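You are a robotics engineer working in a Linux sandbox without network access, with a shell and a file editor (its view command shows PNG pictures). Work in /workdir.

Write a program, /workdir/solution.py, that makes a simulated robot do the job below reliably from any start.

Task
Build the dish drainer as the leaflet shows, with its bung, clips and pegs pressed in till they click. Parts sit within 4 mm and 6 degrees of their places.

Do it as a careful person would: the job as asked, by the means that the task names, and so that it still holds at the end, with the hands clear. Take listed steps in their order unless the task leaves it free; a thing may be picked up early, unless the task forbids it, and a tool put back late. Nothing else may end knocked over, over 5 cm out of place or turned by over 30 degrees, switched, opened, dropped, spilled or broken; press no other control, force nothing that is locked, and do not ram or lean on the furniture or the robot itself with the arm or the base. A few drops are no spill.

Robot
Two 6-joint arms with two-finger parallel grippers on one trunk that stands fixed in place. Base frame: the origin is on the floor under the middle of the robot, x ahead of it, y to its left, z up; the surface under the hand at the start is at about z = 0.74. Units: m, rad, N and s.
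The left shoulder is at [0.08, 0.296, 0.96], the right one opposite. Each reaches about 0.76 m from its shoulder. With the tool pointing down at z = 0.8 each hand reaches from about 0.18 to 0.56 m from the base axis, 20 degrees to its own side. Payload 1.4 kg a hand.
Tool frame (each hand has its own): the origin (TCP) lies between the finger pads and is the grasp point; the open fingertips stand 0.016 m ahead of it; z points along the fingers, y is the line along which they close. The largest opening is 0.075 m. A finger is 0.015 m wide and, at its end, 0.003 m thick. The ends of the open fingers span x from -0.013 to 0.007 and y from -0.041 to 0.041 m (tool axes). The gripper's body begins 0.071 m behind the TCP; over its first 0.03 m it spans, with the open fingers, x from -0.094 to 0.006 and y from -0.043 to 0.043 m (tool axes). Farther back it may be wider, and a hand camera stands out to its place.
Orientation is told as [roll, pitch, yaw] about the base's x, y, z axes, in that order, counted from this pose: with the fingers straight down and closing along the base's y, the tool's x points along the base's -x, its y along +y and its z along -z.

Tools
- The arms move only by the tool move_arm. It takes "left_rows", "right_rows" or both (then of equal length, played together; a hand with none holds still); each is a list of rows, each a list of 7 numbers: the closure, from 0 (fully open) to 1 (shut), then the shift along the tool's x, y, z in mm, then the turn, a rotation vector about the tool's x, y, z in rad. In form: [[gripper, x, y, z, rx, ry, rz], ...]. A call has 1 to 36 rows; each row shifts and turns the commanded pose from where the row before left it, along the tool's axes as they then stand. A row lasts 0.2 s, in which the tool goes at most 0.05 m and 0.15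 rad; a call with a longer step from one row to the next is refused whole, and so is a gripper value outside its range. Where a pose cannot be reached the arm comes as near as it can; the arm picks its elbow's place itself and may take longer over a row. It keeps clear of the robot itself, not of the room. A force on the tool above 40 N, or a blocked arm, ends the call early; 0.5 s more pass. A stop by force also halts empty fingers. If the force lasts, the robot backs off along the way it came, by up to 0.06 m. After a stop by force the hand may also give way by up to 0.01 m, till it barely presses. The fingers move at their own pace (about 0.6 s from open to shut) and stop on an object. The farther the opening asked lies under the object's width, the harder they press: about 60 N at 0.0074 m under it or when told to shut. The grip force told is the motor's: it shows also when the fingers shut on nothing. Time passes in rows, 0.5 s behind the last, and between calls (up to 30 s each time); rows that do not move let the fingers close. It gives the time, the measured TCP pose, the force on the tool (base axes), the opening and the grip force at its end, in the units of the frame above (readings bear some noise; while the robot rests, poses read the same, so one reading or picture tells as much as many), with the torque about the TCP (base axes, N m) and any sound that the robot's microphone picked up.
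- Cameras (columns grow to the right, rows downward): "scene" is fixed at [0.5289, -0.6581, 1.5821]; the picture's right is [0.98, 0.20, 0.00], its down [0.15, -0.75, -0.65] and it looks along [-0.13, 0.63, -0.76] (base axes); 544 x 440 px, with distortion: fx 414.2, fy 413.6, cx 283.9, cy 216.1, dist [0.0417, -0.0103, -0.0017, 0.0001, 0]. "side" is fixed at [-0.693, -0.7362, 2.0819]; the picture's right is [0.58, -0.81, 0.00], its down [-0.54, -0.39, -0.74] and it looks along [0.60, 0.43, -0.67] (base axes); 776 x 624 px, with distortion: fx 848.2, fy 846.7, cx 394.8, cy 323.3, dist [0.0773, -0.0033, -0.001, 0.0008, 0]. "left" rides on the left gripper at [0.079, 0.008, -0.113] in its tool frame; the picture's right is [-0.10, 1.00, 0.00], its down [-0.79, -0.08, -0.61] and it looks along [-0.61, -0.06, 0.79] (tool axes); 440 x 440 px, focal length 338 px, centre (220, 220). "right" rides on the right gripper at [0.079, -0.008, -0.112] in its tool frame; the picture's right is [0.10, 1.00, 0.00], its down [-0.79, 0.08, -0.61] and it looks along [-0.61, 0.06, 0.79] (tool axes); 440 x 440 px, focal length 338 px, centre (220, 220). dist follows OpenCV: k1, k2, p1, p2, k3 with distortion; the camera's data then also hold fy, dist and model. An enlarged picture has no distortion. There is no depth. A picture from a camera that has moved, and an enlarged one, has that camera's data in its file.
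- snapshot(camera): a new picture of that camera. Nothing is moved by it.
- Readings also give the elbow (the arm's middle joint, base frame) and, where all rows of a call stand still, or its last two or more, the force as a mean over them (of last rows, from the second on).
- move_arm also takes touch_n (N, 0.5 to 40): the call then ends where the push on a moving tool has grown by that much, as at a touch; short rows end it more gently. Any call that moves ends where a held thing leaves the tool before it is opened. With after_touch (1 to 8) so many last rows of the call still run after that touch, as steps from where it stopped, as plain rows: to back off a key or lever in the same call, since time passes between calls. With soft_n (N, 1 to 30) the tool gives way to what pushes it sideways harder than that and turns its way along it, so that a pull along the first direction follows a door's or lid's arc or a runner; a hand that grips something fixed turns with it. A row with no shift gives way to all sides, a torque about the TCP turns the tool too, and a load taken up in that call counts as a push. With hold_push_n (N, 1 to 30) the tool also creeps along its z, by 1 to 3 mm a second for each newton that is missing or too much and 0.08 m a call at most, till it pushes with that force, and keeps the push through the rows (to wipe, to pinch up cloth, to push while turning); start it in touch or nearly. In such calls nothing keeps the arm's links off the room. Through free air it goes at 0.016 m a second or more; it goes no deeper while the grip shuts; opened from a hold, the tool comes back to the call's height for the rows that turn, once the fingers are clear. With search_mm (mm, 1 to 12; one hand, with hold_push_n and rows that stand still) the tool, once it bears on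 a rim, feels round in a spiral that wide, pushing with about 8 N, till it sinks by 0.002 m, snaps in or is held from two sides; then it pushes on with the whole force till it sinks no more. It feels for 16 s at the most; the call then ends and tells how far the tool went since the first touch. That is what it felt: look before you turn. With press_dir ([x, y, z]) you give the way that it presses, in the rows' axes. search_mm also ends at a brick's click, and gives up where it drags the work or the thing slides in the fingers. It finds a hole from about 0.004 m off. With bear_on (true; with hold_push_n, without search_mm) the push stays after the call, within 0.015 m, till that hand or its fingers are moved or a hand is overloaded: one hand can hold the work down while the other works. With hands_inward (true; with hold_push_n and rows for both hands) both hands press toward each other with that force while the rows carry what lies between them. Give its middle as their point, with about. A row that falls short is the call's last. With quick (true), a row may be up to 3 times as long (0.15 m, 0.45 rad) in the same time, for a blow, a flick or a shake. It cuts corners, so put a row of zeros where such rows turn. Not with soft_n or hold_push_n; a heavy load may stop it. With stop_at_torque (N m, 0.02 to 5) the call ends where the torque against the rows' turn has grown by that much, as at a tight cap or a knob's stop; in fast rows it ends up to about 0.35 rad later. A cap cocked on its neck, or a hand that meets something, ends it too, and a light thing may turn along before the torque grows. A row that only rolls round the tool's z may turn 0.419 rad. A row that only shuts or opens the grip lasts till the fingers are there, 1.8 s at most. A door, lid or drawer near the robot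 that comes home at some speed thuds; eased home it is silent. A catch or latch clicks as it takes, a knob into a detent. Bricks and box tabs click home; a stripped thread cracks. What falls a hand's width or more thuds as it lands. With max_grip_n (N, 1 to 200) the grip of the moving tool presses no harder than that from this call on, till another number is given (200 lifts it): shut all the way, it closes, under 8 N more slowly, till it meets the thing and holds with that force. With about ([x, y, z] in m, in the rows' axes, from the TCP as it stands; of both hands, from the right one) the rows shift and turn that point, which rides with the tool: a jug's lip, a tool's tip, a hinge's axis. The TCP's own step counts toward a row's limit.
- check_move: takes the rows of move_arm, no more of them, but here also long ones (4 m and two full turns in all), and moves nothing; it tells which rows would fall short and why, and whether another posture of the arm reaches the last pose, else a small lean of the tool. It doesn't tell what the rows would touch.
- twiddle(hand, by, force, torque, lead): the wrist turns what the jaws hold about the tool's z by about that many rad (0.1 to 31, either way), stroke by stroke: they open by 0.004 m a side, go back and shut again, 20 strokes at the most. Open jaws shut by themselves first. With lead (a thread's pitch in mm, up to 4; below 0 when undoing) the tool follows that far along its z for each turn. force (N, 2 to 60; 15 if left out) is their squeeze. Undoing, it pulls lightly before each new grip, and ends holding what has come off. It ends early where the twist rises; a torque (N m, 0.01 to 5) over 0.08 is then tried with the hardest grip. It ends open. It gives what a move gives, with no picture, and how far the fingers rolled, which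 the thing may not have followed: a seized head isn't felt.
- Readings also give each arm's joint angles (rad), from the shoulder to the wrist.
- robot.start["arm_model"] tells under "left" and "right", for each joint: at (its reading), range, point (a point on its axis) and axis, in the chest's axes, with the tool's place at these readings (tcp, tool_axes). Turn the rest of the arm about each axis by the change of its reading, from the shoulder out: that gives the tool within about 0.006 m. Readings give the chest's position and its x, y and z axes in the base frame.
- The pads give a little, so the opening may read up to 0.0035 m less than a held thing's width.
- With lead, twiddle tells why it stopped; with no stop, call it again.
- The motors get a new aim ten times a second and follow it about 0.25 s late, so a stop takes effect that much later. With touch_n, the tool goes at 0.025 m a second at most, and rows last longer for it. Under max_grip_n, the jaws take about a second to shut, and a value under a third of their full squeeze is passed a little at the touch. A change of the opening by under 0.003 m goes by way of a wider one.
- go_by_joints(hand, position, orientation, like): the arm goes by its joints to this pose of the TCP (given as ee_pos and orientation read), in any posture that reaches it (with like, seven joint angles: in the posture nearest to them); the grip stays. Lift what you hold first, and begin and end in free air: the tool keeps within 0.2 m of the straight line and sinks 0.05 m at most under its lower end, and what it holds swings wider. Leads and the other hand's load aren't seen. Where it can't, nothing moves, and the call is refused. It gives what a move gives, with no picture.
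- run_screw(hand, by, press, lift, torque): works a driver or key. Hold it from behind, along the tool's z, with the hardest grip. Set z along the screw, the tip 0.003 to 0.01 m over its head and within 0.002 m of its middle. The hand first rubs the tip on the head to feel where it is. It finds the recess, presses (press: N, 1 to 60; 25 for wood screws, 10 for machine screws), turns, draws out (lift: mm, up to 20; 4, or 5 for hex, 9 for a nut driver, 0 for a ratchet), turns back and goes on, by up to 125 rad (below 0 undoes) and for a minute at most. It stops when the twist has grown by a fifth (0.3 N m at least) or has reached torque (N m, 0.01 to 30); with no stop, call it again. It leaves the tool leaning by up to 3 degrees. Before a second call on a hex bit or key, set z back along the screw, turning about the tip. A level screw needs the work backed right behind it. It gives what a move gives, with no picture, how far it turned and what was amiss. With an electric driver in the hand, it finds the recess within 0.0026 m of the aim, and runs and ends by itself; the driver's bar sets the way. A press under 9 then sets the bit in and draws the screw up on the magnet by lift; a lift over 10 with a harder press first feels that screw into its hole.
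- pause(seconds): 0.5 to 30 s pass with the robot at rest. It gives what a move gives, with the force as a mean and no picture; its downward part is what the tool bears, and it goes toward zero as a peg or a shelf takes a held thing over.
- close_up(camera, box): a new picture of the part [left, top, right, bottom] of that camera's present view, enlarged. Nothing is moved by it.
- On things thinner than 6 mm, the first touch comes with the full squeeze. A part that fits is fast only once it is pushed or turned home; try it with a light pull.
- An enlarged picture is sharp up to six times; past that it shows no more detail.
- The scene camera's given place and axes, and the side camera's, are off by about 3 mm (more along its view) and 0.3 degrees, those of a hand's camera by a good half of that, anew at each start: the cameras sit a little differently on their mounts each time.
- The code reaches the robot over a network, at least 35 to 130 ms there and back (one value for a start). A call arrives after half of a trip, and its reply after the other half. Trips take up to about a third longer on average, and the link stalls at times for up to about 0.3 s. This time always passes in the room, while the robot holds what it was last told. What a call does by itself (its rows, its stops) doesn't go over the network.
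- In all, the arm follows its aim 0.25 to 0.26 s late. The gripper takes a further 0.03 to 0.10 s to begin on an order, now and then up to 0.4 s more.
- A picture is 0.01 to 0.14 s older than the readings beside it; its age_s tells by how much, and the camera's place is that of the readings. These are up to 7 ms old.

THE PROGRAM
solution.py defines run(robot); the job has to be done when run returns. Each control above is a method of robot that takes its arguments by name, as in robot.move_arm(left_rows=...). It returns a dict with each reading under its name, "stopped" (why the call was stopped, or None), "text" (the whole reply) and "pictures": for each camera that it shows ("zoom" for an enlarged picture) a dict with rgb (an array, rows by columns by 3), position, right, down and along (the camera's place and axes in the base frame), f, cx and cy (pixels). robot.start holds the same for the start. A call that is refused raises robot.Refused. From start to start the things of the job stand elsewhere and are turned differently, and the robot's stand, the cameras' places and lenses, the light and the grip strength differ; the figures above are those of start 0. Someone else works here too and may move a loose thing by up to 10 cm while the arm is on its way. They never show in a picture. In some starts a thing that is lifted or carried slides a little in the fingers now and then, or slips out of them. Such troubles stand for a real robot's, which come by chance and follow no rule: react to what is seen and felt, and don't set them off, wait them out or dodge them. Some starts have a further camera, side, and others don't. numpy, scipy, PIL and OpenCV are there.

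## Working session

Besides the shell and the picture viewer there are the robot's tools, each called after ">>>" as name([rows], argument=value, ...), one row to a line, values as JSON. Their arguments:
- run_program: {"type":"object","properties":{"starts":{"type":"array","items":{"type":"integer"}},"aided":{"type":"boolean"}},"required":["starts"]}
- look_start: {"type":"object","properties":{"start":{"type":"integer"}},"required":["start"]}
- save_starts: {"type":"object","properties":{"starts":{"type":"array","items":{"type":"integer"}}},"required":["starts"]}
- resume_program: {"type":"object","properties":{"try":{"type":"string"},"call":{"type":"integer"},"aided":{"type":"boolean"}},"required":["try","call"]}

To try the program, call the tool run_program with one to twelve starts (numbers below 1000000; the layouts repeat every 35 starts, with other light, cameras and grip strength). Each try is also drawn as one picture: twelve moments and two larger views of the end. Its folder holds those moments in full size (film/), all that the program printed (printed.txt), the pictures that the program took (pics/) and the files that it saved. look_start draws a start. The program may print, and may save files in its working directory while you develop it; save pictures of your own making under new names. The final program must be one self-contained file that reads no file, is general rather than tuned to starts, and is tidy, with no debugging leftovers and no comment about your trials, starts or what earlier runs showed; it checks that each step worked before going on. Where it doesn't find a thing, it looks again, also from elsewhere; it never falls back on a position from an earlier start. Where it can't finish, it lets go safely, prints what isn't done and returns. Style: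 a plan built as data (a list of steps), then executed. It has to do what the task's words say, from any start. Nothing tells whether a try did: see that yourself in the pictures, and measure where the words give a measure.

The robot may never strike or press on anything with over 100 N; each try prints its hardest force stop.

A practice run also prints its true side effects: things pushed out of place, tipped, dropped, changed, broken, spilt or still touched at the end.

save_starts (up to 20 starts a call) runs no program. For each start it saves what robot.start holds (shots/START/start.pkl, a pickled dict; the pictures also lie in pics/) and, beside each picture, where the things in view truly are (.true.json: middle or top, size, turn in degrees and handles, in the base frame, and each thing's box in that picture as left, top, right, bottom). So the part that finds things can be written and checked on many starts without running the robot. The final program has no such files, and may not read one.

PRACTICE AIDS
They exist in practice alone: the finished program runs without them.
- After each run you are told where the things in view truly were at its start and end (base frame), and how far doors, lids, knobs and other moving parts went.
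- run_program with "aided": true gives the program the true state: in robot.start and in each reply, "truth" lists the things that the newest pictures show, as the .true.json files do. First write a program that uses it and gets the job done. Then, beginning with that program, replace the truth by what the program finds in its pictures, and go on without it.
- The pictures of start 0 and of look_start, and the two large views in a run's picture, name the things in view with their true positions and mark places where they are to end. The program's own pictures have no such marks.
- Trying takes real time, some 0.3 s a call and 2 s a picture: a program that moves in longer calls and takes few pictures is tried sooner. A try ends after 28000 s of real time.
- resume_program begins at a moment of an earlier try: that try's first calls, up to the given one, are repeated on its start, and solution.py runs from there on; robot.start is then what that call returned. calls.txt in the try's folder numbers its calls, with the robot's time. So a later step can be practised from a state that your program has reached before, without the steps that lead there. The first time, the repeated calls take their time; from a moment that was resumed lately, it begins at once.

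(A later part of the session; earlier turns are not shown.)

```bash
cd /workdir && cat src/l_hands.py src/l_mcheck.py
```

```text
# ---------------------------------------------------------------- taking things and putting them in place

class Lost(Trouble):
    """A thing is not where it was believed to be."""

    def __init__(self, thing, where):
        super().__init__("the %s is not %s" % (thing.kind.name, where))
        self.thing = thing


class Jammed(Trouble):
    """A part has missed its seat time after time."""

    def __init__(self, arm):
        super().__init__("the %s does not go in" % arm.held.kind.name)
        self.arm = arm


class Stranded(Trouble):
    """No way is seen to take a part to its seat."""


class Slid(Trouble):
    """A part is still held, but not as before."""


def posture(arm, tool):
    postures, room = arm.hand.joints_for(tool[None])
    if room[0] < 0.01:
        raise Trouble("out of the %s arm's reach" % arm.name)
    return postures[0]


def grasp(cell, thing, hold):
    """Close the fingers on a thing, looking at it on the way."""
    arm, grip, planned = hold.arm, hold.grip, thing.middle
    cell.attempt = arm, hold.tool(thing.place)
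    arm.set_gap(hold.opening)
    travel(cell, arm, posture(arm, hold.tool(thing.place, Access.HOVER)))
    thing.loosen(thing.looseness(1.5, 1))
    if not cell.look(arm.camera, [thing], tries=3):
        raise Lost(thing, "where it was")
    if np.linalg.norm(thing.middle - planned) > 9 * MM and not hold.aloft:
        raise Trouble("the %s has to be taken another way" % thing.kind.name)
    tool = hold.tool(thing.place)
    tips = min(apply(place, shape.corners)[:, 2].min() for shape, place in arm.gripper(tool, hold.opening)[:2])
    short = max(0, cell.table.place[2, 3] - tips) / -hold.way(tool)[2]
    arm.settle(hold.tool(thing.place, 28 * MM), hold.way(tool))
    for _ in range(3):
        arm.glide(hold.tool(thing.place, short), pace=8 * MM, kept=0.8, learn=0.5)
        cell.look(arm.camera, [thing], tries=3)
        say('at grip',tw(difference(arm.hand.place,hold.tool(thing.place,short))),'short %.1f'%(short*1e3))  #D
        if distance(arm.hand.place, hold.tool(thing.place, short)) < (1.3 if short else 2.5) * MM:
            break
    if short > MM:  # leaning fingers only get down to a thing on the table once they are nearly shut
        arm.set_gap(grip.width + 5 * MM)
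        arm.push(-Z * 1.5, hold.tool(thing.place), 5)
    arm.set_gap(0)
    say('closed gap %.1f'%(arm.gap*1e3),arm.reply[arm.name+'_grasp_force'],tw(difference(arm.hand.place,hold.tool(thing.place))))  #D
    if not -4.5 * MM < arm.gap - grip.width < 2 * MM + grip.width * abs(grip.skew) / 2:
        arm.set_gap(hold.opening)
        raise Lost(thing, "gripped")
    tool = nudged(grip.place, difference(hold.tool(thing.place), arm.hand.place) * [1, 0, 1, 0, 1, 0])
    thing.reset(arm.hand, inverse(tool), np.zeros((6, 6)))
    thing.pinned = thing.kind.axis is Y or any(grip is other for other in thing.kind.grips)
    unsure = 6 if thing.pinned else 3 + 0.6 * abs(grip.skew) / DEG
    thing.loosen(thing.looseness(np.array([1.5, 5, 1.5]), np.array([unsure, 1.5 if thing.pinned else 4, unsure])))
    arm.held, arm.grip, arm.dropped = thing, grip, False


def check_hold(cell, arm):
    """Measure how a part lies in the fingers, in which it may have slid or turned."""
    thing, before = arm.held, arm.held.local
    if arm.empty or not (cell.look(arm.camera, [thing], tries=3)
                         or any(cell.refind(camera, thing, 9, 14) for camera in (arm.camera, *cell.cameras))):
        raise Lost(thing, "in the hand")
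    if distance(before, thing.local) > 5 * MM or angle(before, thing.local) > 5 * DEG:
        if any(cell.refind(camera, thing, 9, 7, margin=0.2) for camera in cell.cameras):
            cell.look(arm.camera, [thing])
    say('in hand',tw(difference(arm.grip.place,inverse(arm.held.local))),'gap %.1f'%(arm.gap*1e3))  #D


def pick(cell, thing, hold):
    """Take a thing and lift it clear of what it stood in."""
    grasp(cell, thing, hold)
    hold.arm.shift(Z * (thing.kind.sunk + 20 * MM), pace=8 * MM, learn=0)
    check_hold(cell, hold.arm)


def hand_over(cell, place, give, take):
    giver, thing = give.arm, give.arm.held
    travel(cell, giver, posture(giver, give.tool(place)))
    check_hold(cell, giver)
    grasp(cell, thing, replace(take, twin=inverse(give.twin) @ take.twin))
    giver.set_gap(give.opening)
    giver.held = None
    giver.shift(-giver.hand.place[:3, 2] * Access.HOVER, pace=10 * MM)
    thing.loosen(thing.looseness(1, 1))
    check_hold(cell, take.arm)


class Placing:
    """Puts the part that an arm holds into a step's seat."""

    def __init__(self, cell, arm, step):
        self.cell, self.arm, self.step, self.thing, self.kind = cell, arm, step, arm.held, arm.held.kind
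        grip = replace(arm.grip, place=inverse(self.thing.local))
        space = Space(cell, arm, [cell.other(arm)], least=-MM)
        self.hold = Access(space, self.kind, step.place(cell), [grip], seat=not step.on_table).hold(0)
        if not self.hold:
            raise Trouble("no way to seat the %s as it is held" % self.kind.name)

    def st(self,n): say(n,tw(self.misfit),'F',self.arm.force)  #D

    def tool(self, height, twist=np.zeros(6)):
        """The tool's pose with the part above its seat, and shifted and tilted by a twist."""
        return nudged(self.step.place(self.cell), twist + np.r_[Z * height, 0, 0, 0]) @ self.hold.twin @ inverse(self.thing.local)

    @property
    def misfit(self):
        """How far the part is off its seat: a twist in the seat's axes."""
        return difference(self.step.place(self.cell), self.thing.place @ inverse(self.hold.twin))

    def watch(self, sure=0.45 * MM):
        """Measure the part and what is to carry it, with one camera after another till both are known well enough."""
        cell, step, thing, seen = self.cell, self.step, self.thing, []
        points = np.vstack([thing.corners, apply(step.place(cell), thing.shape.frame)])
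        points = np.vstack([points + d * 0.04 for d in (X, -X, Y, -Y)])
        witnesses = [] if step.on_table else list(dict.fromkeys([step.stand or cell.tray, *step.carriers(cell)]))
        if self.arm.held:
            thing.loosen(thing.looseness(0.5, 0.6))
        for camera in (self.arm.camera, *cell.cameras):
            seen += cell.look(camera, witnesses + [thing], points)
            doubt = max(np.diag(cell.belief.doubt(thing, carrier)[1])[:2].max() for carrier in step.carriers(cell))
            placed = step.on_table or any(witness in seen for witness in witnesses)
            if thing in seen and placed and (np.sqrt(doubt) < sure or step.on_table or camera is not self.arm.camera):
                break
        if not placed:
            raise Lost(witnesses[0], "where it was")
        return thing in seen

    def line_up(self, twist, within):
        """Bring the part to just above its seat, judged by the cameras."""
        dip = abs(twist[[4, 3]]) @ self.kind.shape.high[:2]
        for attempt in range(4):
            self.arm.settle(self.tool(self.step.depth + 5 * MM + max(dip, 2 * MM), twist), -Z)
            if not self.watch():
                check_hold(self.cell, self.arm)
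                raise Slid("the %s has moved in the fingers" % self.kind.name)
            self.st('line up')  #D
            if abs(self.misfit - twist)[:2].max() < within + 0.2 * MM * attempt:
                break

    @property
    def caught(self):
        """Whether the part has dipped far enough into its seat."""
        return self.misfit[2] < self.step.depth - self.kind.bite

    def lower(self, height):
        self.arm.shift(-Z * (self.arm.hand.pose_at(self.arm.goal) - self.tool(height))[2, 3], pace=4 * MM, kept=0.9, learn=0)

    def drop_in(self):
        self.line_up(np.zeros(6), 3 * MM if self.step.on_table or self.step.stand is self.cell.tray else 0.7 * MM)
        if self.step.depth > 15 * MM:
            self.lower(self.step.depth - self.kind.bite - 6 * MM)
            if not self.caught:
                return
        self.lower(0)
        self.arm.push(-Z * 4)

    def slant_in(self):
        """Let one edge dip in first, draw it against the seat's wall, and right the part there."""
        arm, kind, depth, (ways, twists) = self.arm, self.kind, self.step.depth, zip(*self.kind.slants())
        postures, room = arm.hand.joints_for(np.array([self.tool(depth, twist) for twist in twists]))
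        clear = Space(self.cell, arm).clearance(postures, arm.gap, 8 * MM)
        outward = np.sign(np.array(ways)[:, 1] * self.step.hosts[0].seat[1, 3]) if kind.straddles else 0
        best = np.argmax(np.minimum(room / 0.15, clear / (8 * MM)) * (1 + 0.4 * outward) + 0.01 * room)
        twist, draw = twists[best], self.step.place(self.cell)[:3, :3] @ ways[best] * kind.draw
        self.line_up(twist, 1.0 * MM)
        arm.glide(self.tool(depth - MM, twist), pace=3 * MM, kept=0.9, learn=0)
        arm.push(-Z * 2)
        self.st('rest')  #D
        arm.push(draw - Z * 2, self.tool(depth - MM, twist * [0, 0, 0, 1, 1, 1]), 5)
        self.st('drawn')  #D
        arm.push(0.75 * draw - Z * (0 if kind.straddles else 3), self.tool(depth - kind.bite), 6)
        self.st('righted')  #D
        if kind.straddles:
            if outward[best] < 0:
                arm.push(-0.75 * draw, rows=8)
            self.set_upright(depth - kind.bite)
        if depth > 30 * MM:
            arm.push(-Z * 3, rows=6)
            self.st('eased')  #D
            if not self.caught:
                return
        arm.push(-Z * 4, self.tool(0, self.upright), 4 + int(depth / (6 * MM)))

    @property
    def upright(self):
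        """The twist from a clip's seat to where that seat is when its side does not lean."""
        return difference(self.step.place(self.cell), self.step.plumb(self.cell)) * [0, 1, 0, 1, 0, 0] * self.kind.straddles

    def set_upright(self, height):
        """With a clip's legs astride a side, bring that side upright: a leaning one jams the rods."""
        self.arm.push(np.zeros(3), self.tool(height, self.upright), 5)
        for attempt in range(3):
            self.arm.hand.moved(self.arm.hand.q, 0.3)
            self.cell.sway(1)
            self.watch(sure=1)
            self.st('upright'); say(tw(self.misfit-self.upright))  #D
            if (abs(self.misfit - self.upright)[:2] < np.array([0.7, 1.0]) * MM).all():
                break
            self.arm.glide(self.tool(height, self.upright), pace=3 * MM, kept=0.9, learn=0.5)

    def seat(self):
        """Gives whether the part has gone home."""
        arm, step, robot = self.arm, self.step, self.cell.robot
        self.cell.attempt = arm, self.tool(0)
        travel(self.cell, arm, posture(arm, self.tool(step.depth + 20 * MM)))
        robot.clicked, tight = False, (self.kind.straddles or self.kind.name == "divider") and not step.stand
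        for attempt in range(4):
            self.thing.loosen(self.thing.looseness(0.3, 0.3))
            self.watch(sure=0)
            checkpoint(self.cell,'lined up')  #D
            self.slant_in() if tight or (attempt and not step.on_table) else self.drop_in()
            self.st('down')  #D
            for force in (8, 12, 16, 21, 27) if step.clicks else ():
                if robot.clicked or abs(self.misfit[:2]).max() > 7 * MM or (force > 8 and self.misfit[2] > max(step.depth - 4 * MM, 4.5 * MM)):
                    break
                arm.push(-Z * force)
                self.st('push %d'%force)  #D
            sunk = self.misfit[2] < 3.5 * MM
            arm.push(-Z * 1.5, rows=4)
            self.cell.sway(0.5 * bool(step.hosts))
            if robot.clicked if step.clicks else sunk and self.looks_home():
                return True
            arm.shift(Z * max(4 * MM, step.depth + 12 * MM - self.misfit[2]), pace=6 * MM, learn=0)
            self.thing.loosen(self.thing.looseness(1, 2))
            check_hold(self.cell, arm)
        return False

    @property
    def off(self):
        """How far the worse end of the part is from its place, at the seat's mouth: sideways, and above it."""
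        foot = self.kind.foot + Z * max(0, self.step.depth - 21 * MM)
        ends = apply(inverse(self.step.place(self.cell)) @ self.thing.place @ inverse(self.hold.twin), foot) - foot
        return np.linalg.norm(ends[:, :2], axis=1).max(), ends[:, 2].max()

    def looks_home(self):
        """Whether the cameras agree with the arm that the part is down, for it may have given way in the fingers."""
        self.thing.loosen(self.thing.looseness(0.7, 1.5))
        self.arm.hand.moved(self.arm.hand.q, 0.5)
        seen = self.watch(sure=0.6 * MM)
        self.st('home? %s %.1f %.1f'%(seen,self.off[0]*1e3,self.off[1]*1e3))  #D
        return self.step.on_table or not seen or (self.off[0] < (7 if self.step.stand else 3.5) * MM and self.off[1] < 3 * MM)

    def let_go(self):
        """Gives whether the part then sits in its seat."""
        cell, arm, thing, step = self.cell, self.arm, self.thing, self.step
        carrier = step.carriers(cell)[0]
        arm.set_gap(min(self.hold.opening, arm.grip.width + 11 * MM))
        arm.held = None
        thing.reset(carrier, inverse(carrier.place) @ step.place(cell) @ self.hold.twin, np.zeros((6, 6)))
        arm.shift(-self.hold.way(arm.hand.place) * Access.HOVER, pace=8 * MM, learn=0)
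        thing.fitted = step.clicks and cell.robot.clicked
        thing.loosen(thing.looseness(*(0.4, 0.4) if thing.fitted else (2, 2)))
        seen = self.watch(sure=0) or thing.fitted or any(cell.refind(camera, thing, 7, 8) for camera in (*cell.cameras, arm.camera))
        self.st('left %s %.1f %.1f'%(seen,self.off[0]*1e3,self.off[1]*1e3))  #D
        seated = thing.fitted or step.stand or max(self.off) < 4 * MM
        thing.rename(inverse(self.hold.twin))
        if len(step.hosts) > 1:
            thing.hand_to(cell.tray)
        if not seen:
            raise Lost(thing, "where it was put")
        return seated


def put(cell, arm, step):
    """Seat what an arm holds, and let go of it."""
    for _ in range(3):
        try:
            placing = Placing(cell, arm, step)
            home = placing.seat()
            break
        except Slid:
            home = False
    if not home:
        raise Jammed(arm)
    if not placing.let_go():
        raise Trouble("the %s is not in its seat" % step.part)
    if not step.stand:
        play = spread(np.array([0.5, 1.5 if step.part == "rod" else 0.4, 0.4]), np.array([1, 0.2, 0.3]))
        carrier = step.carriers(cell)[0]
        cell.belief.learn(placing.thing, carrier, inverse(carrier.place) @ step.place(cell), np.linalg.inv(play))

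# ---------------------------------------------------------------- checking the finished work

def astray(cell, step):
    """How far the middle of a fitted part is from its place on the tray, in the seat's axes."""
    middle = step.thing.shape.middle[None]
    return (apply(inverse(step.plumb(cell)) @ step.thing.place, middle) - middle)[0]


def lean(cell, step):
    """Measure how far a handle stands beside its place because the side under it leans."""
    side = step.hosts[0].thing
    cell.sway(1)
    for camera in cell.cameras:
        cell.look(camera, [cell.tray, side, step.thing], np.vstack([side.corners, step.thing.corners]))
    say('lean',(astray(cell,step)*1e3).round(1))  #D
    return astray(cell, step)[1]


def reach_for(cell, thing, grips):
    """Bring open fingers round a fitted part. Gives the hold."""
    found = [cheapest(Access(Space(cell, arm, [cell.other(arm)]), thing.kind, thing.place, grips)) for arm in cell.arms]
    if not any(found):
        raise Trouble("the %s is out of reach" % thing.kind.name)
    hold = min(filter(None, found), key=lambda option: option[0])[1]
    arm = hold.arm
    park(cell, cell.other(arm), [hold.tool(thing.place)])
    arm.set_gap(hold.opening)
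    travel(cell, arm, posture(arm, hold.tool(thing.place, Access.HOVER)))
    cell.look(arm.camera, [cell.tray, thing], tries=3)
    arm.settle(hold.tool(thing.place, 28 * MM), hold.way(arm.hand.place))
    arm.glide(hold.tool(thing.place), pace=8 * MM, kept=0.8, learn=0.5)
    return hold


def leave(hold):
    hold.arm.set_gap(hold.grip.width + 11 * MM)
    hold.arm.shift(-hold.way(hold.arm.hand.place) * Access.HOVER, pace=8 * MM, learn=0)


def true_up(cell, step):
    """Take a handle lightly between the fingers and set its side upright."""
    hold = reach_for(cell, step.thing, [grip for grip in step.thing.kind.rough if not grip.skew])
    hold.arm.set_gap(hold.grip.width)
    for _ in range(4):
        off = lean(cell, step)
        if abs(off) < 0.7 * MM:
            break
        hold.arm.shift(-cell.tray.place[:3, 1] * off, pace=2 * MM, kept=0.8, learn=0)
    leave(hold)
    park(cell, hold.arm)


def press_again(cell, step):
    """Take hold of a part where it sits, and press it down till it clicks."""
    hold = reach_for(cell, step.thing, step.thing.kind.grips)
    cell.robot.clicked = False
    hold.arm.set_gap(0)
    for force in (5, 9, 14):
        if not cell.robot.clicked:
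            hold.arm.push(-Z * force)
    hold.arm.push(-Z * 1.5, rows=4)
    leave(hold)


def close_catches(cell, plan):
    """If a catch has been heard to give, press the parts near that spot home again."""
    robot, clicked = cell.robot, [step for step in plan if step.clicks and step.thing]
    if robot.catches >= len(clicked):
        return
    clicked.sort(key=lambda step: np.linalg.norm(step.thing.corners[:, None] - robot.popped_at, axis=2).min())
    for step in clicked[:4]:
        with suppress(Trouble):
            say('press again',tag(step.thing))  #D
            press_again(cell, step)
        if robot.catches >= len(clicked):
            return
    robot.catches = len(clicked)
    cell.faults.append("a catch may have come open")


def straighten(cell, plan):
    """The sides have play in their slots, and stay as they were last pushed."""
    handles = [step for step in plan if step.part == "handle clip" and step.thing]
    for _ in range(6):
        worst = max(handles, key=lambda step: abs(lean(cell, step)), default=None)
        if not worst or abs(astray(cell, worst)[1]) < 1.6 * MM:
            return
        true_up(cell, worst)
```

```bash
cd /workdir && cat src/j_grasp.py src/k_plan.py src/k_rmoves.py
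```

```text
# ---------------------------------------------------------------- choosing how to take hold

@dataclass
class Hold:
    arm: Arm
    grip: Grip
    twin: np.ndarray
    aloft: bool
    opening: float = 0.0
    cost: float = 0.0

    def tool(self, place, back=0.0):
        """The tool's pose for a thing at this pose, or some way back along the open fingers' way in."""
        tool = place @ self.twin @ self.grip.place
        return shifted(tool, -back * self.way(tool)) if back else tool

    def way(self, tool):
        return tool[:3, 2] if self.aloft else unit(-Z + tool[:3, 1] * tool[2, 1])


class Access:
    """The ways in which one arm can hold a kind of thing at one pose, and come and go."""

    HOVER = 45 * MM

    def __init__(self, space, kind, place, grips=None, aloft=False, seat=False):
        self.seat, self.least = seat, 6 * MM if aloft else space.least
        self.slanted = [nudged(shifted(place, Z * kind.sunk), twist) for _, twist in kind.slants()] * (seat and kind.straddles)
        self.space, self.kind, self.place, self.grips, self.aloft = space, kind, place, grips or kind.grips, aloft
        self.tools = place @ kind.twins @ np.array([grip.place for grip in self.grips])[:, None]
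        self.rise, tools = 0.0 if aloft else max(kind.sunk + 20 * MM, self.HOVER), self.tools.reshape(-1, 4, 4)
        usable = (tools[:, 2, 2] < -0.2) & (abs(tools[:, 2, 1]) < 0.85)
        room = np.zeros(len(tools))
        if usable.any():
            room[usable] = np.minimum(*(space.arm.hand.joints_for(shifted(tools[usable], Z * z))[1] for z in (-5 * MM, self.rise)))
        costs = 1.5 * (1 + tools[:, 2, 2]) + 3 * tools[:, 2, 1] ** 2 + (0.2 / np.maximum(room, 0.01)) ** 2
        sight = unit((inverse(tools @ space.arm.camera.local) @ place @ np.r_[Z * kind.sunk, 1])[:, :3])
        costs += (np.maximum(np.arccos(sight[:, 2]) - 25 * DEG, 0) / (11 * DEG)) ** 2 * seat
        for tool in space.mishaps:
            costs += 4 * np.exp(-(distance(tools, tool) / (15 * MM)) ** 2 - (angle(tools, tool) / (15 * DEG)) ** 2)
        self.costs = np.where(room > 0.04 + 15 * space.least, costs, np.inf).reshape(len(self.grips), -1)
        self.bounds, self.holds = self.costs.min(1), {}

    def hold(self, g):
        """The cheapest hold with one of the grips that keeps clear of everything, or None."""
        if g not in self.holds:
            best = None
            for t in np.argsort(self.costs[g])[:14]:
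                if self.costs[g, t] + 0.3 < (best.cost if best else np.inf):
                    best = min(filter(None, (self.check(g, t), best)), key=lambda hold: hold.cost, default=None)
            self.holds[g], self.bounds[g] = best, best.cost if best else np.inf
        return self.holds[g]

    def best(self, count):
        """The same access with only a few grips, the cheapest that work here."""
        own = np.array([grip.cost for grip in self.grips])
        order = (g for g in np.argsort(own + self.bounds) if np.isfinite(self.bounds[g]) and self.hold(g))
        grips = [self.grips[g] for g in itertools.islice(order, count)]
        return grips and Access(self.space, self.kind, self.place, grips)

    def check(self, g, t, space=None):
        hold, space, least = Hold(self.space.arm, self.grips[g], self.kind.twins[t], self.aloft), space or self.space, self.least
        tools = [hold.tool(self.place, back) for back in (0, 12 * MM, 28 * MM, self.HOVER)]
        postures, room = hold.arm.hand.joints_for(np.array(tools + [shifted(tools[0], Z * self.rise)]))
        found, holding = [], postures[:1]
        if self.slanted:
            tilted, spare = hold.arm.hand.joints_for(hold.tool(np.array(self.slanted)))
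            room, holding = np.r_[room, spare + 0.02], np.r_[holding, tilted]
        for spare in (10 * MM, 5.5 * MM) if room.min() > 0.025 + 12 * self.space.least else ():
            opening = hold.grip.width + 2 * spare
            tips = 1.5 * MM + spare * abs(tools[0][2, 1])
            clear = space.clearance(postures, opening, least + 10 * MM, least=least, tips=tips).min()
            if self.seat and clear > least:
                clear = min(clear, space.clearance(holding, hold.grip.width, least + 10 * MM, tips=tips).min())
            clear += 2 * MM - least
            if clear > 2 * MM:
                found.append(replace(hold, opening=opening, cost=self.costs[g, t] + (3 * MM / clear) ** 2 + (2.5 * MM / spare) ** 2))
            if clear > 7 * MM or clear < -6 * MM:
                break
        return min(found, key=lambda hold: hold.cost, default=None)


def cheapest(*accesses, under=np.inf):
    """One grip that suits all these accesses: its cost and the hold for each, or None."""
    own, best = np.array([grip.cost for grip in accesses[0].grips]), None
    for g in np.argsort(own + sum(access.bounds for access in accesses)):
        holds = [access.hold(g) for access in accesses if own[g] + sum(a.bounds[g] for a in accesses) + 0.3 < under]
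        if len(holds) == len(accesses) and all(holds) and own[g] + sum(hold.cost for hold in holds) < under:
            under = own[g] + sum(hold.cost for hold in holds)
            best = (under, *holds)
    return best

# ---------------------------------------------------------------- the plan

@dataclass(eq=False)
class Step:
    part: str
    seat: np.ndarray  # where the part belongs, in the axes of what carries it
    hosts: tuple = ()  # the steps whose parts carry it; without any, the tray does
    clicks: bool = False
    thing: Thing = None
    stand: Frame = None  # the table or a fixture, for a part that is only set down
    sunk: float = None  # how deep it sits there, if not as deep as in its own seat

    @property
    def on_table(self):
        return self.stand is not None and not isinstance(self.stand, Thing)

    @property
    def depth(self):
        return 0.0 if self.on_table else self.sunk or KINDS[self.part].sunk

    def carriers(self, cell):
        return [self.stand] if self.stand else [step.thing for step in self.hosts] or [cell.tray]

    def plumb(self, cell):
        """The seat's pose with each part under it exactly in its own seat."""
        return (self.hosts[0].plumb(cell) if self.hosts else self.carriers(cell)[0].place) @ self.seat

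    def place(self, cell):
        places = [thing.place @ self.seat for thing in self.carriers(cell)]
        if len(places) == 1:
            return places[0]
        along = unit(places[1][:3, 3] - places[0][:3, 3])
        across = unit(np.cross(along, Z))
        return pose((places[0][:3, 3] + places[1][:3, 3]) / 2, np.c_[across, along, np.cross(across, along)])


def leaflet():
    """The steps in the order that the leaflet shows."""
    sides = tuple(Step("side", at_mm(0, y, FLOOR)) for y in (-SLOT_Y, SLOT_Y))
    pot = Step("pot", at_mm(0, POCKET_Y, FLOOR))
    return [
        Step("bung", at_mm(DRAIN_X, 0, FLOOR), clicks=True),
        *sides[::-1],
        *(Step("rod", at_mm(x, 0, LOW_BED + 5), sides) for x in LOW_NOTCHES),
        *(Step("long clip", at_mm(np.mean(LOW_NOTCHES), 0, LOW_TOP - CLIP_LEG), (side,), clicks=True) for side in sides),
        *(Step("rod", at_mm(x, 0, HIGH_BED + 5), sides) for x in HIGH_NOTCHES),
        *(Step("handle clip", at_mm(np.mean(HIGH_NOTCHES), 0, HIGH_TOP - CLIP_LEG), (side,), clicks=True) for side in sides),
        *(Step("peg", at_mm(x, SOCKET_Y, SOCKET_TOP - PEG_SHANK), clicks=True) for x in SOCKET_XS),
        pot,
        Step("divider", at_mm(0, 0, 3), (pot,)),
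    ]

# ---------------------------------------------------------------- choosing the next move for a step

@dataclass
class Move:
    cost: float
    thing: Thing
    take: Hold
    put: Hold
    goal: Step
    meeting: tuple = ()  # where the part changes hands on the way: its pose, the giver's hold and the taker's


def free_patches(cell, thing):
    """Steps that would stand a part on the table, those best within reach of both hands first."""
    kind, table = thing.kind, cell.table.place
    period = 180 if kind.axis is Y else 360 / len(kind.twins)
    spots = [level(x, y, kind.standing, yaw) for x in np.arange(max(cell.extent[0, 0] + 0.05, 0.23), 0.6, 0.03)
             for y in np.arange(-0.5, 0.55, 0.035) for yaw in np.arange(0, period, 30) * DEG]
    places = table @ np.array(spots)
    gaps = Space(cell, cell.arms[0], [thing, *cell.arms]).gaps(kind.shape, places, 0.05, tips=1.0)
    corners = apply(places, kind.shape.frame)[..., :2]
    on_table = ((corners > cell.extent[0] + 0.03) & (corners < cell.extent[1] - 0.03)).all((1, 2))
    far = np.max([np.linalg.norm(places[:, :3, 3] - arm.kinematics.base, axis=1) for arm in cell.arms], 0)
    order = [i for i in np.argsort(np.maximum(far, 0.47) - 4 * gaps) if gaps[i] > 0.015 and on_table[i]]
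    return [Step(kind.name, spots[i], stand=cell.table) for i in order[:10] + order[10::len(order) // 60 + 1]]


def free_places(cell, thing):
    """Steps that would put a part back in the holder or the cradle, or the divider between two rods like a plate."""
    others = [other for other in cell.things if other.kind is thing.kind and other is not thing]
    racked = [("divider", cell.tray, at_mm(np.mean(LOW_NOTCHES[2:]), y, FLOOR)) for y in (0, -35, 35)]
    depths = {cell.holder: 15 * MM, cell.tray: 44 * MM}
    return [Step(name, local, stand=fixture, sunk=depths.get(fixture)) for name, fixture, local in stocked(cell) + racked * all(t.fitted for t in cell.stock["rod"])
            if name == thing.kind.name and fixture.known
            and all(thing.shape.distance(apply(inverse(fixture.place @ local) @ other.place, other.shape.skin), 0.02).min() > 0.012
                    for other in others)]


class Planner:
    """Finds the easiest way to get one of a step's parts to its seat: at once, by way of a stop, or from hand to hand."""

    EASY = 4.5
    RACKED = 6.0  # what it costs to stand a part between the rods, where it leans as it likes

    def __init__(self, cell, step, later, only=None, least=2 * MM):
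        self.cell, self.step, self.later, self.kind = cell, step, later, KINDS[step.part]
        self.spaces = {arm: Space(cell, arm, [cell.other(arm)], least=least) for arm in cell.arms}
        self.seat = {arm: Access(self.spaces[arm], self.kind, step.place(cell), seat=not step.on_table) for arm in cell.arms}
        loose = [thing for thing in cell.stock[step.part] if thing.known and not thing.fitted]
        astray = [thing for thing in loose if cell.over_tray(thing.place)]
        self.sources = [(thing, arm, Access(self.spaces[arm], self.kind, thing.place))
                        for thing in ([only] if only else astray or loose) for arm in cell.arms]
        self.sources.sort(key=lambda source: source[2].bounds.min())
        self.best, self.stops = None, {}

    @property
    def bound(self):
        return self.best.cost if self.best else 60.0

    def move(self):
        for thing, arm, here in self.sources:
            found = cheapest(here, self.seat[arm], under=self.bound)
            if found:
                self.best = Move(found[0], thing, *found[1:], self.step)
        last_leg = min((found[0] for found in map(cheapest, self.seat.values()) if found), default=np.inf)
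        for way, effort in ((self.set_down, 2.5), (self.hand_over, 4.0), (self.fish_out, 4.0)):
            for thing, arm, here in self.sources:
                if self.bound > max(self.EASY, effort + last_leg + 2):
                    way(thing, arm, here, effort)
        return self.best

    def clearing(self):
        """A move that sets aside another part which is in the way."""
        cell = self.cell
        for wanted in dict.fromkeys(source[0] for source in self.sources):
            near = [t for t in cell.things if t.kind.grips and not t.fitted and t is not wanted and distance(t.place, wanted.place) < 0.25]
            for thing in sorted(near, key=lambda t: np.linalg.norm(t.corners - wanted.middle, axis=1).min()):
                thing.known = False
                helps = Planner(cell, self.step, self.later, wanted).move()
                thing.known = True
                if helps:
                    planner = Planner(cell, Step(thing.kind.name, inverse(cell.table.place) @ thing.place, stand=cell.table), [], thing)
                    planner.stops[thing] = [stop for stop in planner.stops_for(thing) if distance(stop.place(cell), wanted.place) > 0.27]
                    for source in planner.sources:
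                        planner.set_down(*source, 0)
                    if planner.best:
                        return planner.best
        return None

    def stops_for(self, thing):
        if thing not in self.stops:
            spare_seats = [replace(step) for step in self.later if step.part == self.step.part == "side"]
            self.stops[thing] = spare_seats or free_places(self.cell, thing) + (free_patches(self.cell, thing) if self.kind.stands else [])
        return self.stops[thing]

    def fish_out(self, thing, arm, _, effort):
        if self.kind.rough:
            self.set_down(thing, arm, Access(self.spaces[arm], self.kind, thing.place, self.kind.rough), effort)

    def set_down(self, thing, arm, here, effort):
        here = here.best(12)
        start = here and cheapest(here)
        if not start or effort + start[0] + 2 > self.bound:
            return
        for count, stop in enumerate(self.stops_for(thing)):
            if count > 14 and self.bound < effort + start[0] + 8:
                break
            place, toll = stop.place(self.cell), effort + self.RACKED * (stop.stand is self.cell.tray)
            first = cheapest(here, Access(self.spaces[arm], self.kind, place, here.grips), under=self.bound - toll - 1.5)
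            for taker in self.cell.arms if first else ():
                second = cheapest(Access(self.spaces[taker], self.kind, place), self.seat[taker], under=self.bound - toll - first[0])
                if second:
                    self.best = Move(toll + first[0] + second[0], thing, *first[1:], stop)

    def hand_over(self, thing, arm, here, effort):
        other, kind, grips = self.cell.other(arm), self.kind, self.kind.grips
        there, own = self.seat[other], np.array([grip.cost for grip in grips])
        ends = [cheapest(access) for access in (here, there)]
        if not all(ends) or effort + ends[0][0] + ends[1][0] + 1 > self.bound:
            return
        for access in (here, there):
            for g in np.flatnonzero(np.isfinite(access.bounds)):
                access.hold(g)
        stations = [level(x, y, 0.95, yaw) for x in (0.3, 0.38) for y in (-0.06, 0.06) for yaw in np.arange(0, 360, 30) * DEG]
        meetings = [[Access(self.spaces[a], kind, place, aloft=True) for a in (arm, other)] for place in stations]
        costs = np.array([(own + here.bounds + give.bounds / 2)[:, None] + own + there.bounds + take.bounds / 2 for give, take in meetings])
        tries = {}
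        for index in np.argsort(costs, axis=None):
            m, g, h = np.unravel_index(index, costs.shape)
            if effort + costs[m, g, h] + 0.5 > self.bound:
                break
            give, take = meetings[m]
            s, t = give.costs[g].argmin(), take.costs[h].argmin()
            if (g, s, h, t) not in tries:
                tries[g, s, h, t] = 5 * grippers_clear(kind.twins[s] @ grips[g].place, kind.twins[t] @ grips[h].place, grips[g].width, grips[h].width)
            if not tries[g, s, h, t]:
                continue
            tries[g, s, h, t] -= 1
            bodies = [a.body(a.hand.joints_for(tool)[0], grips[i].width) for a, tool, i in ((arm, give.tools[g, s], g), (other, take.tools[h, t], h))]
            holds = [access.check(i, j, Space(self.cell, a, self.cell.arms, body))
                     for access, i, j, a, body in ((give, g, s, arm, bodies[1]), (take, h, t, other, bodies[0]))]
            cost = all(holds) and effort + own[g] + own[h] + here.bounds[g] + there.bounds[h] + (holds[0].cost + holds[1].cost) / 2
            if cost and cost < self.bound:
                self.best = Move(cost, thing, here.hold(g), there.hold(h), self.step, (stations[m], *holds))


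def grippers_clear(first, second, *widths):
    """Whether two grippers at these poses keep far enough from each other."""
    points = np.vstack([apply(place, shape.skin[::3]) for shape, place in Arm.gripper(second, widths[1])])
    return all(shape.distance(apply(inverse(place), points), 0.012).min() > 7 * MM + spare
               for (shape, place), spare in zip(Arm.gripper(first, widths[0] + 11 * MM), Space.SPARE))
```

```bash
cd /workdir && cat dev/devrun.py dev/full.py dev/build.py dev/sum.sh dev/lg.sh dev/show.py dev/t_now.py dev/off.py dev/lib.py; cat src/h_space.py
```

```text
import lib
from lib import *
from models import draw
import traceback,io
from PIL import Image
G=lib.__dict__
STATE=dict(n=0,calls=0,truth={},fits=[],verb=True)
def tag(thing): return thing.kind.name.replace(' ','_')+str(STATE['cell'].stock[thing.kind.name].index(thing))
def say(*a): print('[%d]'%STATE['calls'],*a,file=STATE['log'],flush=True)
G['say']=say; G['tag']=tag; G['print']=say
def tw(d): return '%s %s'%((d[:3]*1e3).round(1),(d[3:]/DEG).round(1))
G['tw']=tw
class Spy:
    def __init__(s,robot): s._r=robot; s.start=robot.start; s.Refused=robot.Refused
    def __getattr__(s,name):
        f=getattr(s._r,name)
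        def call(**k):
            r=f(**k); STATE['calls']+=1
            if STATE['calls']>STATE.get('cap',1500): raise RuntimeError('cap')
            if r.get('truth'): STATE['truth']=r['truth']
            if name=='move_arm':
                odd=[l for l in r['text'].split('\n') if l and not l.startswith(('left_','right_','chest','clock','stops so far')) and 'joints allow' not in l]
                if odd: say('   >>',[o.replace('the force on the tool changed by as much as was asked; the commanded pose now lies on the row\'s line, as far along as the tool got','touch') for o in odd])
            return r
        return call
_fit=Cell.fit
def fit(self,camera,view,thing,*a,**k):
    rel,cov=self.belief.doubt(thing,camera); f=_fit(self,camera,view,thing,*a,**k); STATE['n']+=1; n=STATE['n']
    d=difference(rel,f.place)
    say('  fit',n,camera.name,tag(thing),'%.2f'%f.score,f.count,'sur %.1f'%f.surprise,'e%.2f'%f.ends,tw(d))
    oth=[(s.__dict__.setdefault('label',None),p) for s,p in self.backdrop(camera,thing)]
    if not hasattr(view,'id'):
        view.id='%s/v/%04d.jpg'%(os.getcwd(),n); view.id='v/%04d.png'%n; Image.fromarray(np.clip(view.image,0,255).astype('uint8')).save(view.id,compress_level=1); view.id=n
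    STATE['fits'].append(dict(n=n,call=STATE['calls'],view=view.id,f=view.f,centre=view.centre,cam=camera.name,camplace=camera.place,kind=thing.kind.name,tag=tag(thing),rel=rel,cov=cov,place=f.place,score=f.score,others=oth,held=isinstance(thing.parent,Hand),fitted=thing.fitted))
    return f
Cell.fit=fit
_like=Cell.likeness
def like(self,*a):
    r=_like(self,*a); say('     likeness %.2f'%r); return r
Cell.likeness=like
for _k,_v in list(G.items()):
    if isinstance(_v,Shape): _v.label=_k
for _s in (-1,1): FINGERS[_s].label=_s
class P(pickle.Pickler):
    def persistent_id(s,o):
        if isinstance(o,Spy): return ('robot',0)
        if isinstance(o,Kind): return ('kind',o.name)
        if isinstance(o,Shape) and getattr(o,'label',None) is not None: return ('shape',o.label)
class U(pickle.Unpickler):
    def persistent_load(s,i):
        return STATE.get('robot') if i[0]=='robot' else KINDS[i[1]] if i[0]=='kind' else FINGERS[i[1]] if i[1] in (-1,1) else G.get(i[1],POSTS)
def checkpoint(cell,note=''):
    P(open('ck%04d.pkl'%STATE['calls'],'wb')).dump((cell,STATE['n'])); say('CHECKPOINT',note)
G['checkpoint']=checkpoint
def restore(run,call):
    d='/workdir/runs/'+run if os.path.isdir('/workdir/runs/'+run) else sorted(glob.glob('/workdir/runs/%s*'%run))[-1]
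    cell,STATE['n']=U(open(d+'/ck%04d.pkl'%call,'rb')).load(); STATE['calls']=call; STATE['cell']=cell
    for g in cell.stock.values():
        for t in g: t.shape=t.kind.shape; t.__dict__.setdefault('pinned',True)
    for a in cell.arms: a.__dict__.setdefault('adrift',False); a.__dict__.setdefault('dropped',False)
    if not hasattr(cell,'robot'):
        cell.robot=Link(STATE['robot']) if STATE.get('robot') else None
        for o in cell.arms+cell.cameras+[a.camera for a in cell.arms]: o.robot=cell.robot
        for t in cell.stock['peg']:
            if t.parent is cell.holder: t.reset(cell.holder,at_mm(min(HOLDER_PEGS,key=lambda x:abs(x*MM-t.local[0,3])),-70,11),spread(.5,.5))
    if 'beam' not in cell.stock:
        cell.beam=Thing(cell.belief,KINDS['beam']); cell.beam.loosen(spread(.5,.03)); cell.beam.known=True; cell.stock['beam']=[cell.beam]; cell.mishaps=[]; cell.attempt=None; cell.room[0]=(POSTS,np.eye(4))
        if STATE.get('robot'): cell.look(cell.cameras[0],[cell.beam])
        elif 'start' in run:
            v=View.of(pickle.load(open('/workdir/shots/%s/start.pkl'%run.split('start')[1],'rb'))['pictures']['scene']); cam=cell.cameras[0]
            f=_fit(cell,cam,v,cell.beam,spread(np.array([7,3,.5]),.1)); cell.belief.learn(cell.beam,cam,f.place,f.information,f.gradient)
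    for a,b in zip(getattr(cell,'plan',()),leaflet()): a.seat=b.seat; a.__dict__.setdefault('stand',None)
    cell.__dict__.setdefault('faults',[])
    for s in getattr(cell,'plan',()): s.__dict__.setdefault('sunk',None)
    if cell.robot is not None and not hasattr(cell.robot,'catches'): cell.robot.catches=sum(bool(s.clicks and s.thing) for s in getattr(cell,'plan',())); cell.robot.popped_at=None
    return cell
def report(cell):
    for t in cell.things:
        say(tag(t),(t.middle*1e3).round(1),'yaw %.1f'%(heading(t.place)/DEG),'tilt %.1f'%(np.arccos(min(1,t.place[2,2]))/DEG))
    say('missing',[tag(t) for g in cell.stock.values() for t in g if not t.known])
def plan(cell):
    if not hasattr(cell,'plan'): cell.plan=leaflet()
    return cell.plan
def wrap(body=None,resume=None):
    if body is None: return lambda b: wrap(b,resume)
    def run(robot):
        os.makedirs('v',exist_ok=True); STATE['log']=open('log.txt','w'); t0=time.time()
        STATE['robot']=Spy(robot)
        cell=STATE['cell']=restore(*resume) if resume else Cell(STATE['robot'])
        try: body(cell)
        except Exception: traceback.print_exc(-2,file=STATE['log']); print(traceback.format_exc().split('\n')[-2])
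        pickle.dump(STATE['fits'],open('fits.pkl','wb'))
        pickle.dump(dict(things=[(t.kind.name,t.place) for t in cell.things],room=[p for s,p in cell.room],
            hands=[(a.hand.errors,a.hand.foot.local) for a in cell.arms]),open('cell.pkl','wb'))
        checkpoint(cell,'end')
        say('real time %.0f cpu %.0f'%(time.time()-t0,time.process_time()))
    return run
def truths(*names,zmin=0):
    T=STATE['truth']; T=T.get('things',[]) if isinstance(T,dict) else T
    return ' '.join('%s%s/%s'%(t['name'].split()[-1][0],np.round(np.array(t['centre'])*1e3).astype(int).tolist(),t['tilt']) for t in T if any(n in t['name'] for n in names) and t['centre'][2]>zmin).replace(', ',',')
def job(cell,fresh=True):
    PL=plan(cell)
    try:
        if fresh: survey(cell)
        build(cell,PL)
    except Trouble as e: say('GAVE UP',e); checkpoint(cell,'gave up')
    withdraw(cell)
    say('UNDONE',[s.part for s in PL if not s.thing],cell.faults)
import sys; sys.path.insert(0,'/workdir/dev')
from devrun import *
@wrap
def run(cell): job(cell)
"""build.py [out]: the self-contained program"""
import glob,re,sys
text='\n'.join(open(f).read() for f in sorted(glob.glob('/workdir/src/*.py')))
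text='\n'.join(l for l in text.split('\n') if not l.endswith('#D'))
text=re.sub(r'\n{4,}','\n\n\n',text)
text=re.sub(r'\n\n\n( +)',r'\n\n\1',text)
text=re.sub(r'\n+(# -{60})',r'\n\n\n\1',text)
compile(text,'solution.py','exec')
assert not re.search(r'\b(say|checkpoint|tag|tw|st)\(',text)
open(sys.argv[1] if len(sys.argv)>1 else '/workdir/solution.py','w').write(text.rstrip()+'\n')
print(text.count('\n'),'lines')
#!/bin/bash
# sum.sh RUN: troubles and sounds per start
for d in $(ls -d /workdir/runs/${1}_* | sort -V); do echo "## ${d##*_} $(tail -1 $d/log.txt)"
grep -a "TROUBLE\|GAVE\|missing\|Error\|>>" $d/log.txt | grep -v "heard: snap'\]$\|missing \[\]" | sed -e 's/   >> //; s/TROUBLE/T:/' | awk '{k=$0; sub(/^[^ ]* /,"",k); if(seen[k]++<1) print}' | cut -c1-${2:-150}; done
#!/bin/bash
# lg.sh RUN from to [f|a]
if [ "$4" = a ]; then sed -e 's/  */ /g; s/\[ /[/g; s/ \]/]/g; s/\. / /g; s/\.\]/]/g' /workdir/runs/$1/log.txt; else /workdir/dev/log.sh $1 $4; fi | awk -F'[][]' -v a=$2 -v b=$3 '$2>=a && $2<=b' | grep -v "CHECKPOINT" | sed -e 's/ F \[.*//'
"""show.py RUN cols scale n n n : overlays of logged fits"""
from lib import *
from models import draw,save
from PIL import Image
import lib
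def rundir(r): return '/workdir/runs/'+r if r and os.path.isdir('/workdir/runs/'+r) else sorted(glob.glob('/workdir/runs/%s*'%(r if r!='last' else '')))[-1]
def load(d): return {f['n']:f for f in pickle.load(open(d+'/fits.pkl','rb'))}
def viewof(d,f): return View(np.array(Image.open(d+'/v/%04d.png'%f['view'])).astype(np.float32),f['f'],f['centre'],f['camplace'])
def others(f): return [(FINGERS[l] if l in(-1,1) else lib.__dict__.get(l,POSTS),p) for l,p in f['others'] if l is not None]
if __name__=='__main__':
    d=rundir(sys.argv[1]); F=load(d); ims=[]; sc=float(sys.argv[3])
    for n in sys.argv[4:]:
        f=F[int(n.rstrip('r'))]; v=viewof(d,f); sh=KINDS[f['kind']].shape
        img=cv2.resize((255*(v.image/255)**.75).astype('uint8'),None,fx=sc,fy=sc,interpolation=cv2.INTER_AREA if sc<1 else cv2.INTER_CUBIC)
        if not n.endswith('r'): draw(v,[(sh,f['place'])]+others(f),img=img,scale=sc,most=700)
        cv2.putText(img,'%s %s %.2f'%(n,f['tag'],f['score']),(4,14),0,.45,(255,255,0)); ims.append(img)
    save(ims,int(sys.argv[2]))
"""t_now.py RUN call [arm seat|src|rough n]: plan the next step at a checkpoint"""
from devrun import *
STATE['log']=sys.stdout
cell=restore(sys.argv[1],int(sys.argv[2])); PL=plan(cell); i=[s.thing is None for s in PL].index(True); step=PL[i]; kind=KINDS[step.part]
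for t in cell.stock[step.part]:
    if not t.fitted: print(tag(t),t.known,(t.middle*1e3).round(),round(heading(t.place)/DEG))
def desc(m): return 'none' if not m else '%s %s cost %.1f %s w%.0f z %s %s'%(tag(m.thing),m.take.arm.name,m.cost,((m.take.grip.place@PAD)[:3,3]*1e3).round(),m.take.grip.width*1e3,m.take.tool(m.thing.place)[:3,2].round(2),'relay %s'%m.goal.place(cell)[:3,3] if m.goal is not step else 'handover' if m.meeting else '')
if len(sys.argv)<4:
    t0=time.time(); p=Planner(cell,step,PL[i+1:]); print(desc(p.move() or p.clearing()),'%.1fs'%(time.time()-t0)); sys.exit()
arm=cell.arms[int(sys.argv[3])]; what=sys.argv[4]; sp=Space(cell,arm,[cell.other(arm)])
for t in [t for t in cell.stock[step.part] if not t.fitted and t.known][:1 if what=='seat' else 9]:
  A=Access(sp,kind,step.place(cell),seat=True) if what=='seat' else Access(sp,kind,t.place,kind.rough if what=='rough' else None)
  print(tag(t),'finite',np.isfinite(A.costs).sum())
  rows=[]
  for g,t in zip(*np.nonzero(np.isfinite(A.costs))):
    grip=A.grips[g]; tool=A.tools[g,t]; h=Hold(arm,grip,kind.twins[t],False); q,room=arm.hand.joints_for(np.array([h.tool(A.place,b) for b in (0,.012,.028,.045)])); body=arm.body(q,grip.width+.011)
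    gaps=[round(sp.gaps(s,p,.02,(1.5+5.5*abs(tool[2,1]))*MM*(i<2)).min()*1e3) for i,(s,p) in enumerate(body) if i!=4]
    rows.append((-min(gaps),'%s w%.0f sk%.0f z %s x %s cost %.1f room %.2f %s %s'%(((grip.place@PAD)[:3,3]*1e3).round(),grip.width*1e3,grip.skew/DEG,tool[:3,2].round(2),tool[:3,0].round(1),A.costs[g,t],room.min(),gaps,bool(A.check(g,t)))))
  for r in sorted(rows)[:int(sys.argv[5])]: print(r[1])
"""offline cells from saved starts: fixtures from the start pictures, parts from the truth"""
from devrun import *
from tr import truth,start
M={'rack side':'side','rack rod':'rod','cutlery pot':'pot','pot divider':'divider','drain bung':'bung','long clip':'long clip','handle clip':'handle clip'}
class Fake(Spy):
    class Refused(Exception): pass
    def __init__(s,n): s.start=start(n)
    def snapshot(s,camera): return dict(text='',pictures={camera:s.start['pictures'][camera]})
    def close_up(s,camera,box): return dict(text='',pictures={'zoom':s.start['pictures'][camera]})
if __name__=='__main__':
  os.makedirs('/tmp/w/v',exist_ok=True); os.chdir('/tmp/w')
  for n in map(int,sys.argv[1:]):
    STATE['log']=open('/dev/null','w'); r=STATE['robot']=Fake(n); cell=STATE['cell']=Cell(r)
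    Cell.GOOD_ENDS=0.1
    for c in cell.cameras: cell.find(c,[KINDS[k] for k in ("tray","leaflet","holder","cradle")],zones(cell,np.array([.5,.05,.74]),np.array([.8,1.4])))
    T=truth(n); sides=sorted([t for t in T if t[0]=='rack side'],key=lambda t:t[3][1])
    cell.holder.reset(cell.table,inverse(cell.table.place)@shifted(sides[0][2],-Z*8*MM),spread(1,1)); cell.holder.known=True
    def put_(k,p):
        t=cell.missing(KINDS[k])[0]; t.reset(cell.table,inverse(cell.table.place)@p,spread(1,1)); t.known=True
    for t in T:
        p=t[2]
        if t[0]=='cutlery pot': p=shifted(p,Z*.0005)
        put_(M[t[0]],p)
    for k,f,l in stocked(cell):
        if k=='peg': put_(k,f.place@l)
    rods=[t for t in cell.stock['rod'] if t.known and abs(t.place[2,3]-.761)<.001]
    if cell.cradle.known:
        L=inverse(cell.cradle.place)@rods[1].place; x=L[0,3]/MM; 
        p=rods[1].place@at_mm(-np.sign(L[0,0])*round(x/40)*40,0,-21); cell.cradle.reset(cell.table,inverse(cell.table.place)@p,spread(1,1))
    os.makedirs('/workdir/runs/000_off%02d'%n,exist_ok=True); P(open('/workdir/runs/000_off%02d/ck0000.pkl'%n,'wb')).dump((cell,0))
    print(n,cell.tray.place[:2,3].round(3),'%.0f'%(heading(cell.tray.place)/DEG),cell.extent.ravel().round(2),[tag(t) for g in cell.stock.values() for t in g if not t.known],flush=True)
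import glob,pickle,sys,time,json,os
_src=os.environ.get('SRC','/workdir/src')
for _f in sorted(glob.glob(_src+'/*.py')):
    exec(compile(open(_f).read(),_f,'exec'),globals())
np.set_printoptions(precision=4,suppress=True,linewidth=170)

# ---------------------------------------------------------------- keeping clear

class Space:
    """What one arm has to keep clear of."""

    SPARE = np.array([0, 0, 4, 4, 0, 5, 5]) * MM  # beyond the fingers' clearance, for each piece of Arm.body
    TRANSIT = 22 * MM
    SLIDE = 35 * MM  # how far a load may slide down in the fingers on the way

    def __init__(self, cell, arm, ignoring=(), also=(), least=2 * MM):
        self.arm, self.floor, self.least, self.random = arm, cell.table.place[2, 3], least, cell.random
        self.mishaps = [tool for unlucky, tool in cell.mishaps if unlucky is arm]
        other = cell.other(arm)
        scene = [(t.shape, t.place) for t in cell.things if t not in ignoring and t is not arm.held] + [*cell.room, *also]
        scene += other.body(other.hand.q, other.gap) if other not in ignoring else []
        points = np.vstack([apply(place, shape.skin) for shape, place in scene])
        self.points = np.asfortranarray(points[np.argsort(points[:, 1])])

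    def gaps(self, shape, places, within, tips=0.0):
        """How near a shape comes to anything, at each of its poses."""
        corners = apply(places, shape.corners)
        lows, highs = corners.min(1), corners.max(1)
        out = np.minimum(within, (lows[:, 2] - self.floor + tips) * (1 + 2 * (tips > 0)))
        low, high = lows.min(0) - within, highs.max(0) + within
        strip = self.points[slice(*np.searchsorted(self.points[:, 1], [low[1], high[1]]))]
        near = np.asfortranarray(strip[boxed(strip, low, high)])
        for i, place in enumerate(places if len(near) else ()):
            mine = near[boxed(near, lows[i] - within, highs[i] + within)]
            if len(mine):
                out[i] = min(out[i], shape.distance((mine - place[:3, 3]) @ place[:3, :3], within).min())
        return out

    def clearance(self, postures, gap, within, load=None, least=-1.0, tips=0.0):
        """The same for the whole arm and a load (shape, pose in the tool's axes); gives up once under `least`."""
        body = self.arm.body(postures, gap)
        pieces = [(shape, places, spare) for (shape, places), spare in zip(body, self.SPARE)]
        del pieces[4]
        if load:
            pieces.insert(0, (load[0], body[2][1] @ load[1], 0))
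        out = np.full(len(postures), within)
        for shape, places, spare in pieces:
            out = np.minimum(out, self.gaps(shape, places, within + spare, tips * (shape in FINGERS.values())) - spare)
            if (out < least).any():
                return out
        return np.minimum(out, self.arm.leeway(postures, gap, within))

    def upward(self, q, gap, load, height):
        """Postures from this one straight up, till the hand and its load are so high over the table."""
        tool = self.arm.hand.pose_at(q)
        lowest = min(tool[2, 3] - 0.016, *(apply(tool @ load[1], load[0].corners)[:, 2] if load else [9]))
        postures = self.arm.straight(tool, shifted(tool, Z * max(0, self.floor + height - lowest)))[::3]
        if len(postures) < 2:
            return [q]
        postures = postures + q - postures[0]
        clear = self.clearance(postures, gap, self.TRANSIT, load)
        return list(postures[np.minimum.accumulate(clear >= clear[0] - MM)])

    def route(self, goal, gap, load=None):
        """Postures that lead the arm from where it is to a goal: up, across and down."""
        tried = []
        for height in (0.115 + self.SLIDE * bool(load), 0.19, 0.25):
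            up, down = self.upward(self.arm.goal, gap, load, height), self.upward(goal, gap, load, height)[::-1]
            margin, across = self.across(up[-1], down[0], gap, load, patience=80 * len(tried))
            tried.append((margin, up[1:] + across + down[1:]))
            if margin > -2 * MM:
                break
        margin, way = max(tried, key=lambda t: t[0])
        if margin < -10 * MM:
            raise Trouble("no free way for the %s arm" % self.arm.name)
        return way

    def across(self, start, goal, gap, load, patience):
        """Postures from one to another, rising as far as needed, and by how much they keep their distance."""
        kinematics = self.arm.kinematics
        ends = np.array([start, goal])

        def loaded(postures, least=-1.0):
            return self.clearance(postures, gap, self.TRANSIT, load, least)

        def slid(postures, _=None):
            return self.gaps(load[0], shifted(self.arm.hand.pose_at(postures) @ load[1], -Z * self.SLIDE), self.TRANSIT)

        checks = [(check, check(ends), wanted, weight) for check, wanted, weight in
                  [(loaded, self.TRANSIT - MM, 1), (slid, 10 * MM, 0.4)][:1 + bool(load)]]

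        def raised(q, share):
            return q + share * np.array([0, 0.1 - q[1], 1.7 - q[2], 1.25 - q[3], np.pi / 2 - q[4], 0])

        def worst(way):
            legs = []
            for a, b in zip(way, way[1:]):
                tools = kinematics.forward(np.array([a, b]))
                count = (distance(*tools) + 0.12 * angle(*tools) + 0.1 * abs(b - a).max()) / (15 * MM)
                legs.append(np.linspace(a, b, int(count) + 2)[1:])
            postures = np.vstack(legs)
            tools = kinematics.forward(postures)
            away, margins = np.array([distance(tools, end) for end in kinematics.forward(ends)]), []
            for check, at_ends, wanted, weight in checks:
                need = np.minimum(wanted, (at_ends[:, None] - 2 * MM + 0.15 * away).min(0))
                margins.append(weight * (check(postures, need - 12 * MM) - need).min())
            return min(margins[0], max(margins[-1], -8 * MM))

        shares = sorted(itertools.product((0, 0.2, 0.45, 0.7, 1), repeat=2), key=lambda s: sum(s) + max(s))
        tried = []
        for a, b in shares:
            way = [start, raised(start, a), raised(goal, b), goal]
            tried.append((worst(way), way[1:]))
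            if tried[-1][0] >= 0:
                break
        margin, way = max(tried, key=lambda t: t[0])
        for _ in range(patience):
            if margin > -MM:
                break
            stops = way[:2] + self.random.normal(0, 0.25, (2, 6)) * self.random.uniform(0, 1, (2, 1)) ** 2
            changed = worst([start, *stops, goal]) if kinematics.room(stops).min() > 0.1 else -1
            if changed > margin:
                margin, way = changed, [*stops, goal]
        return margin, way
```

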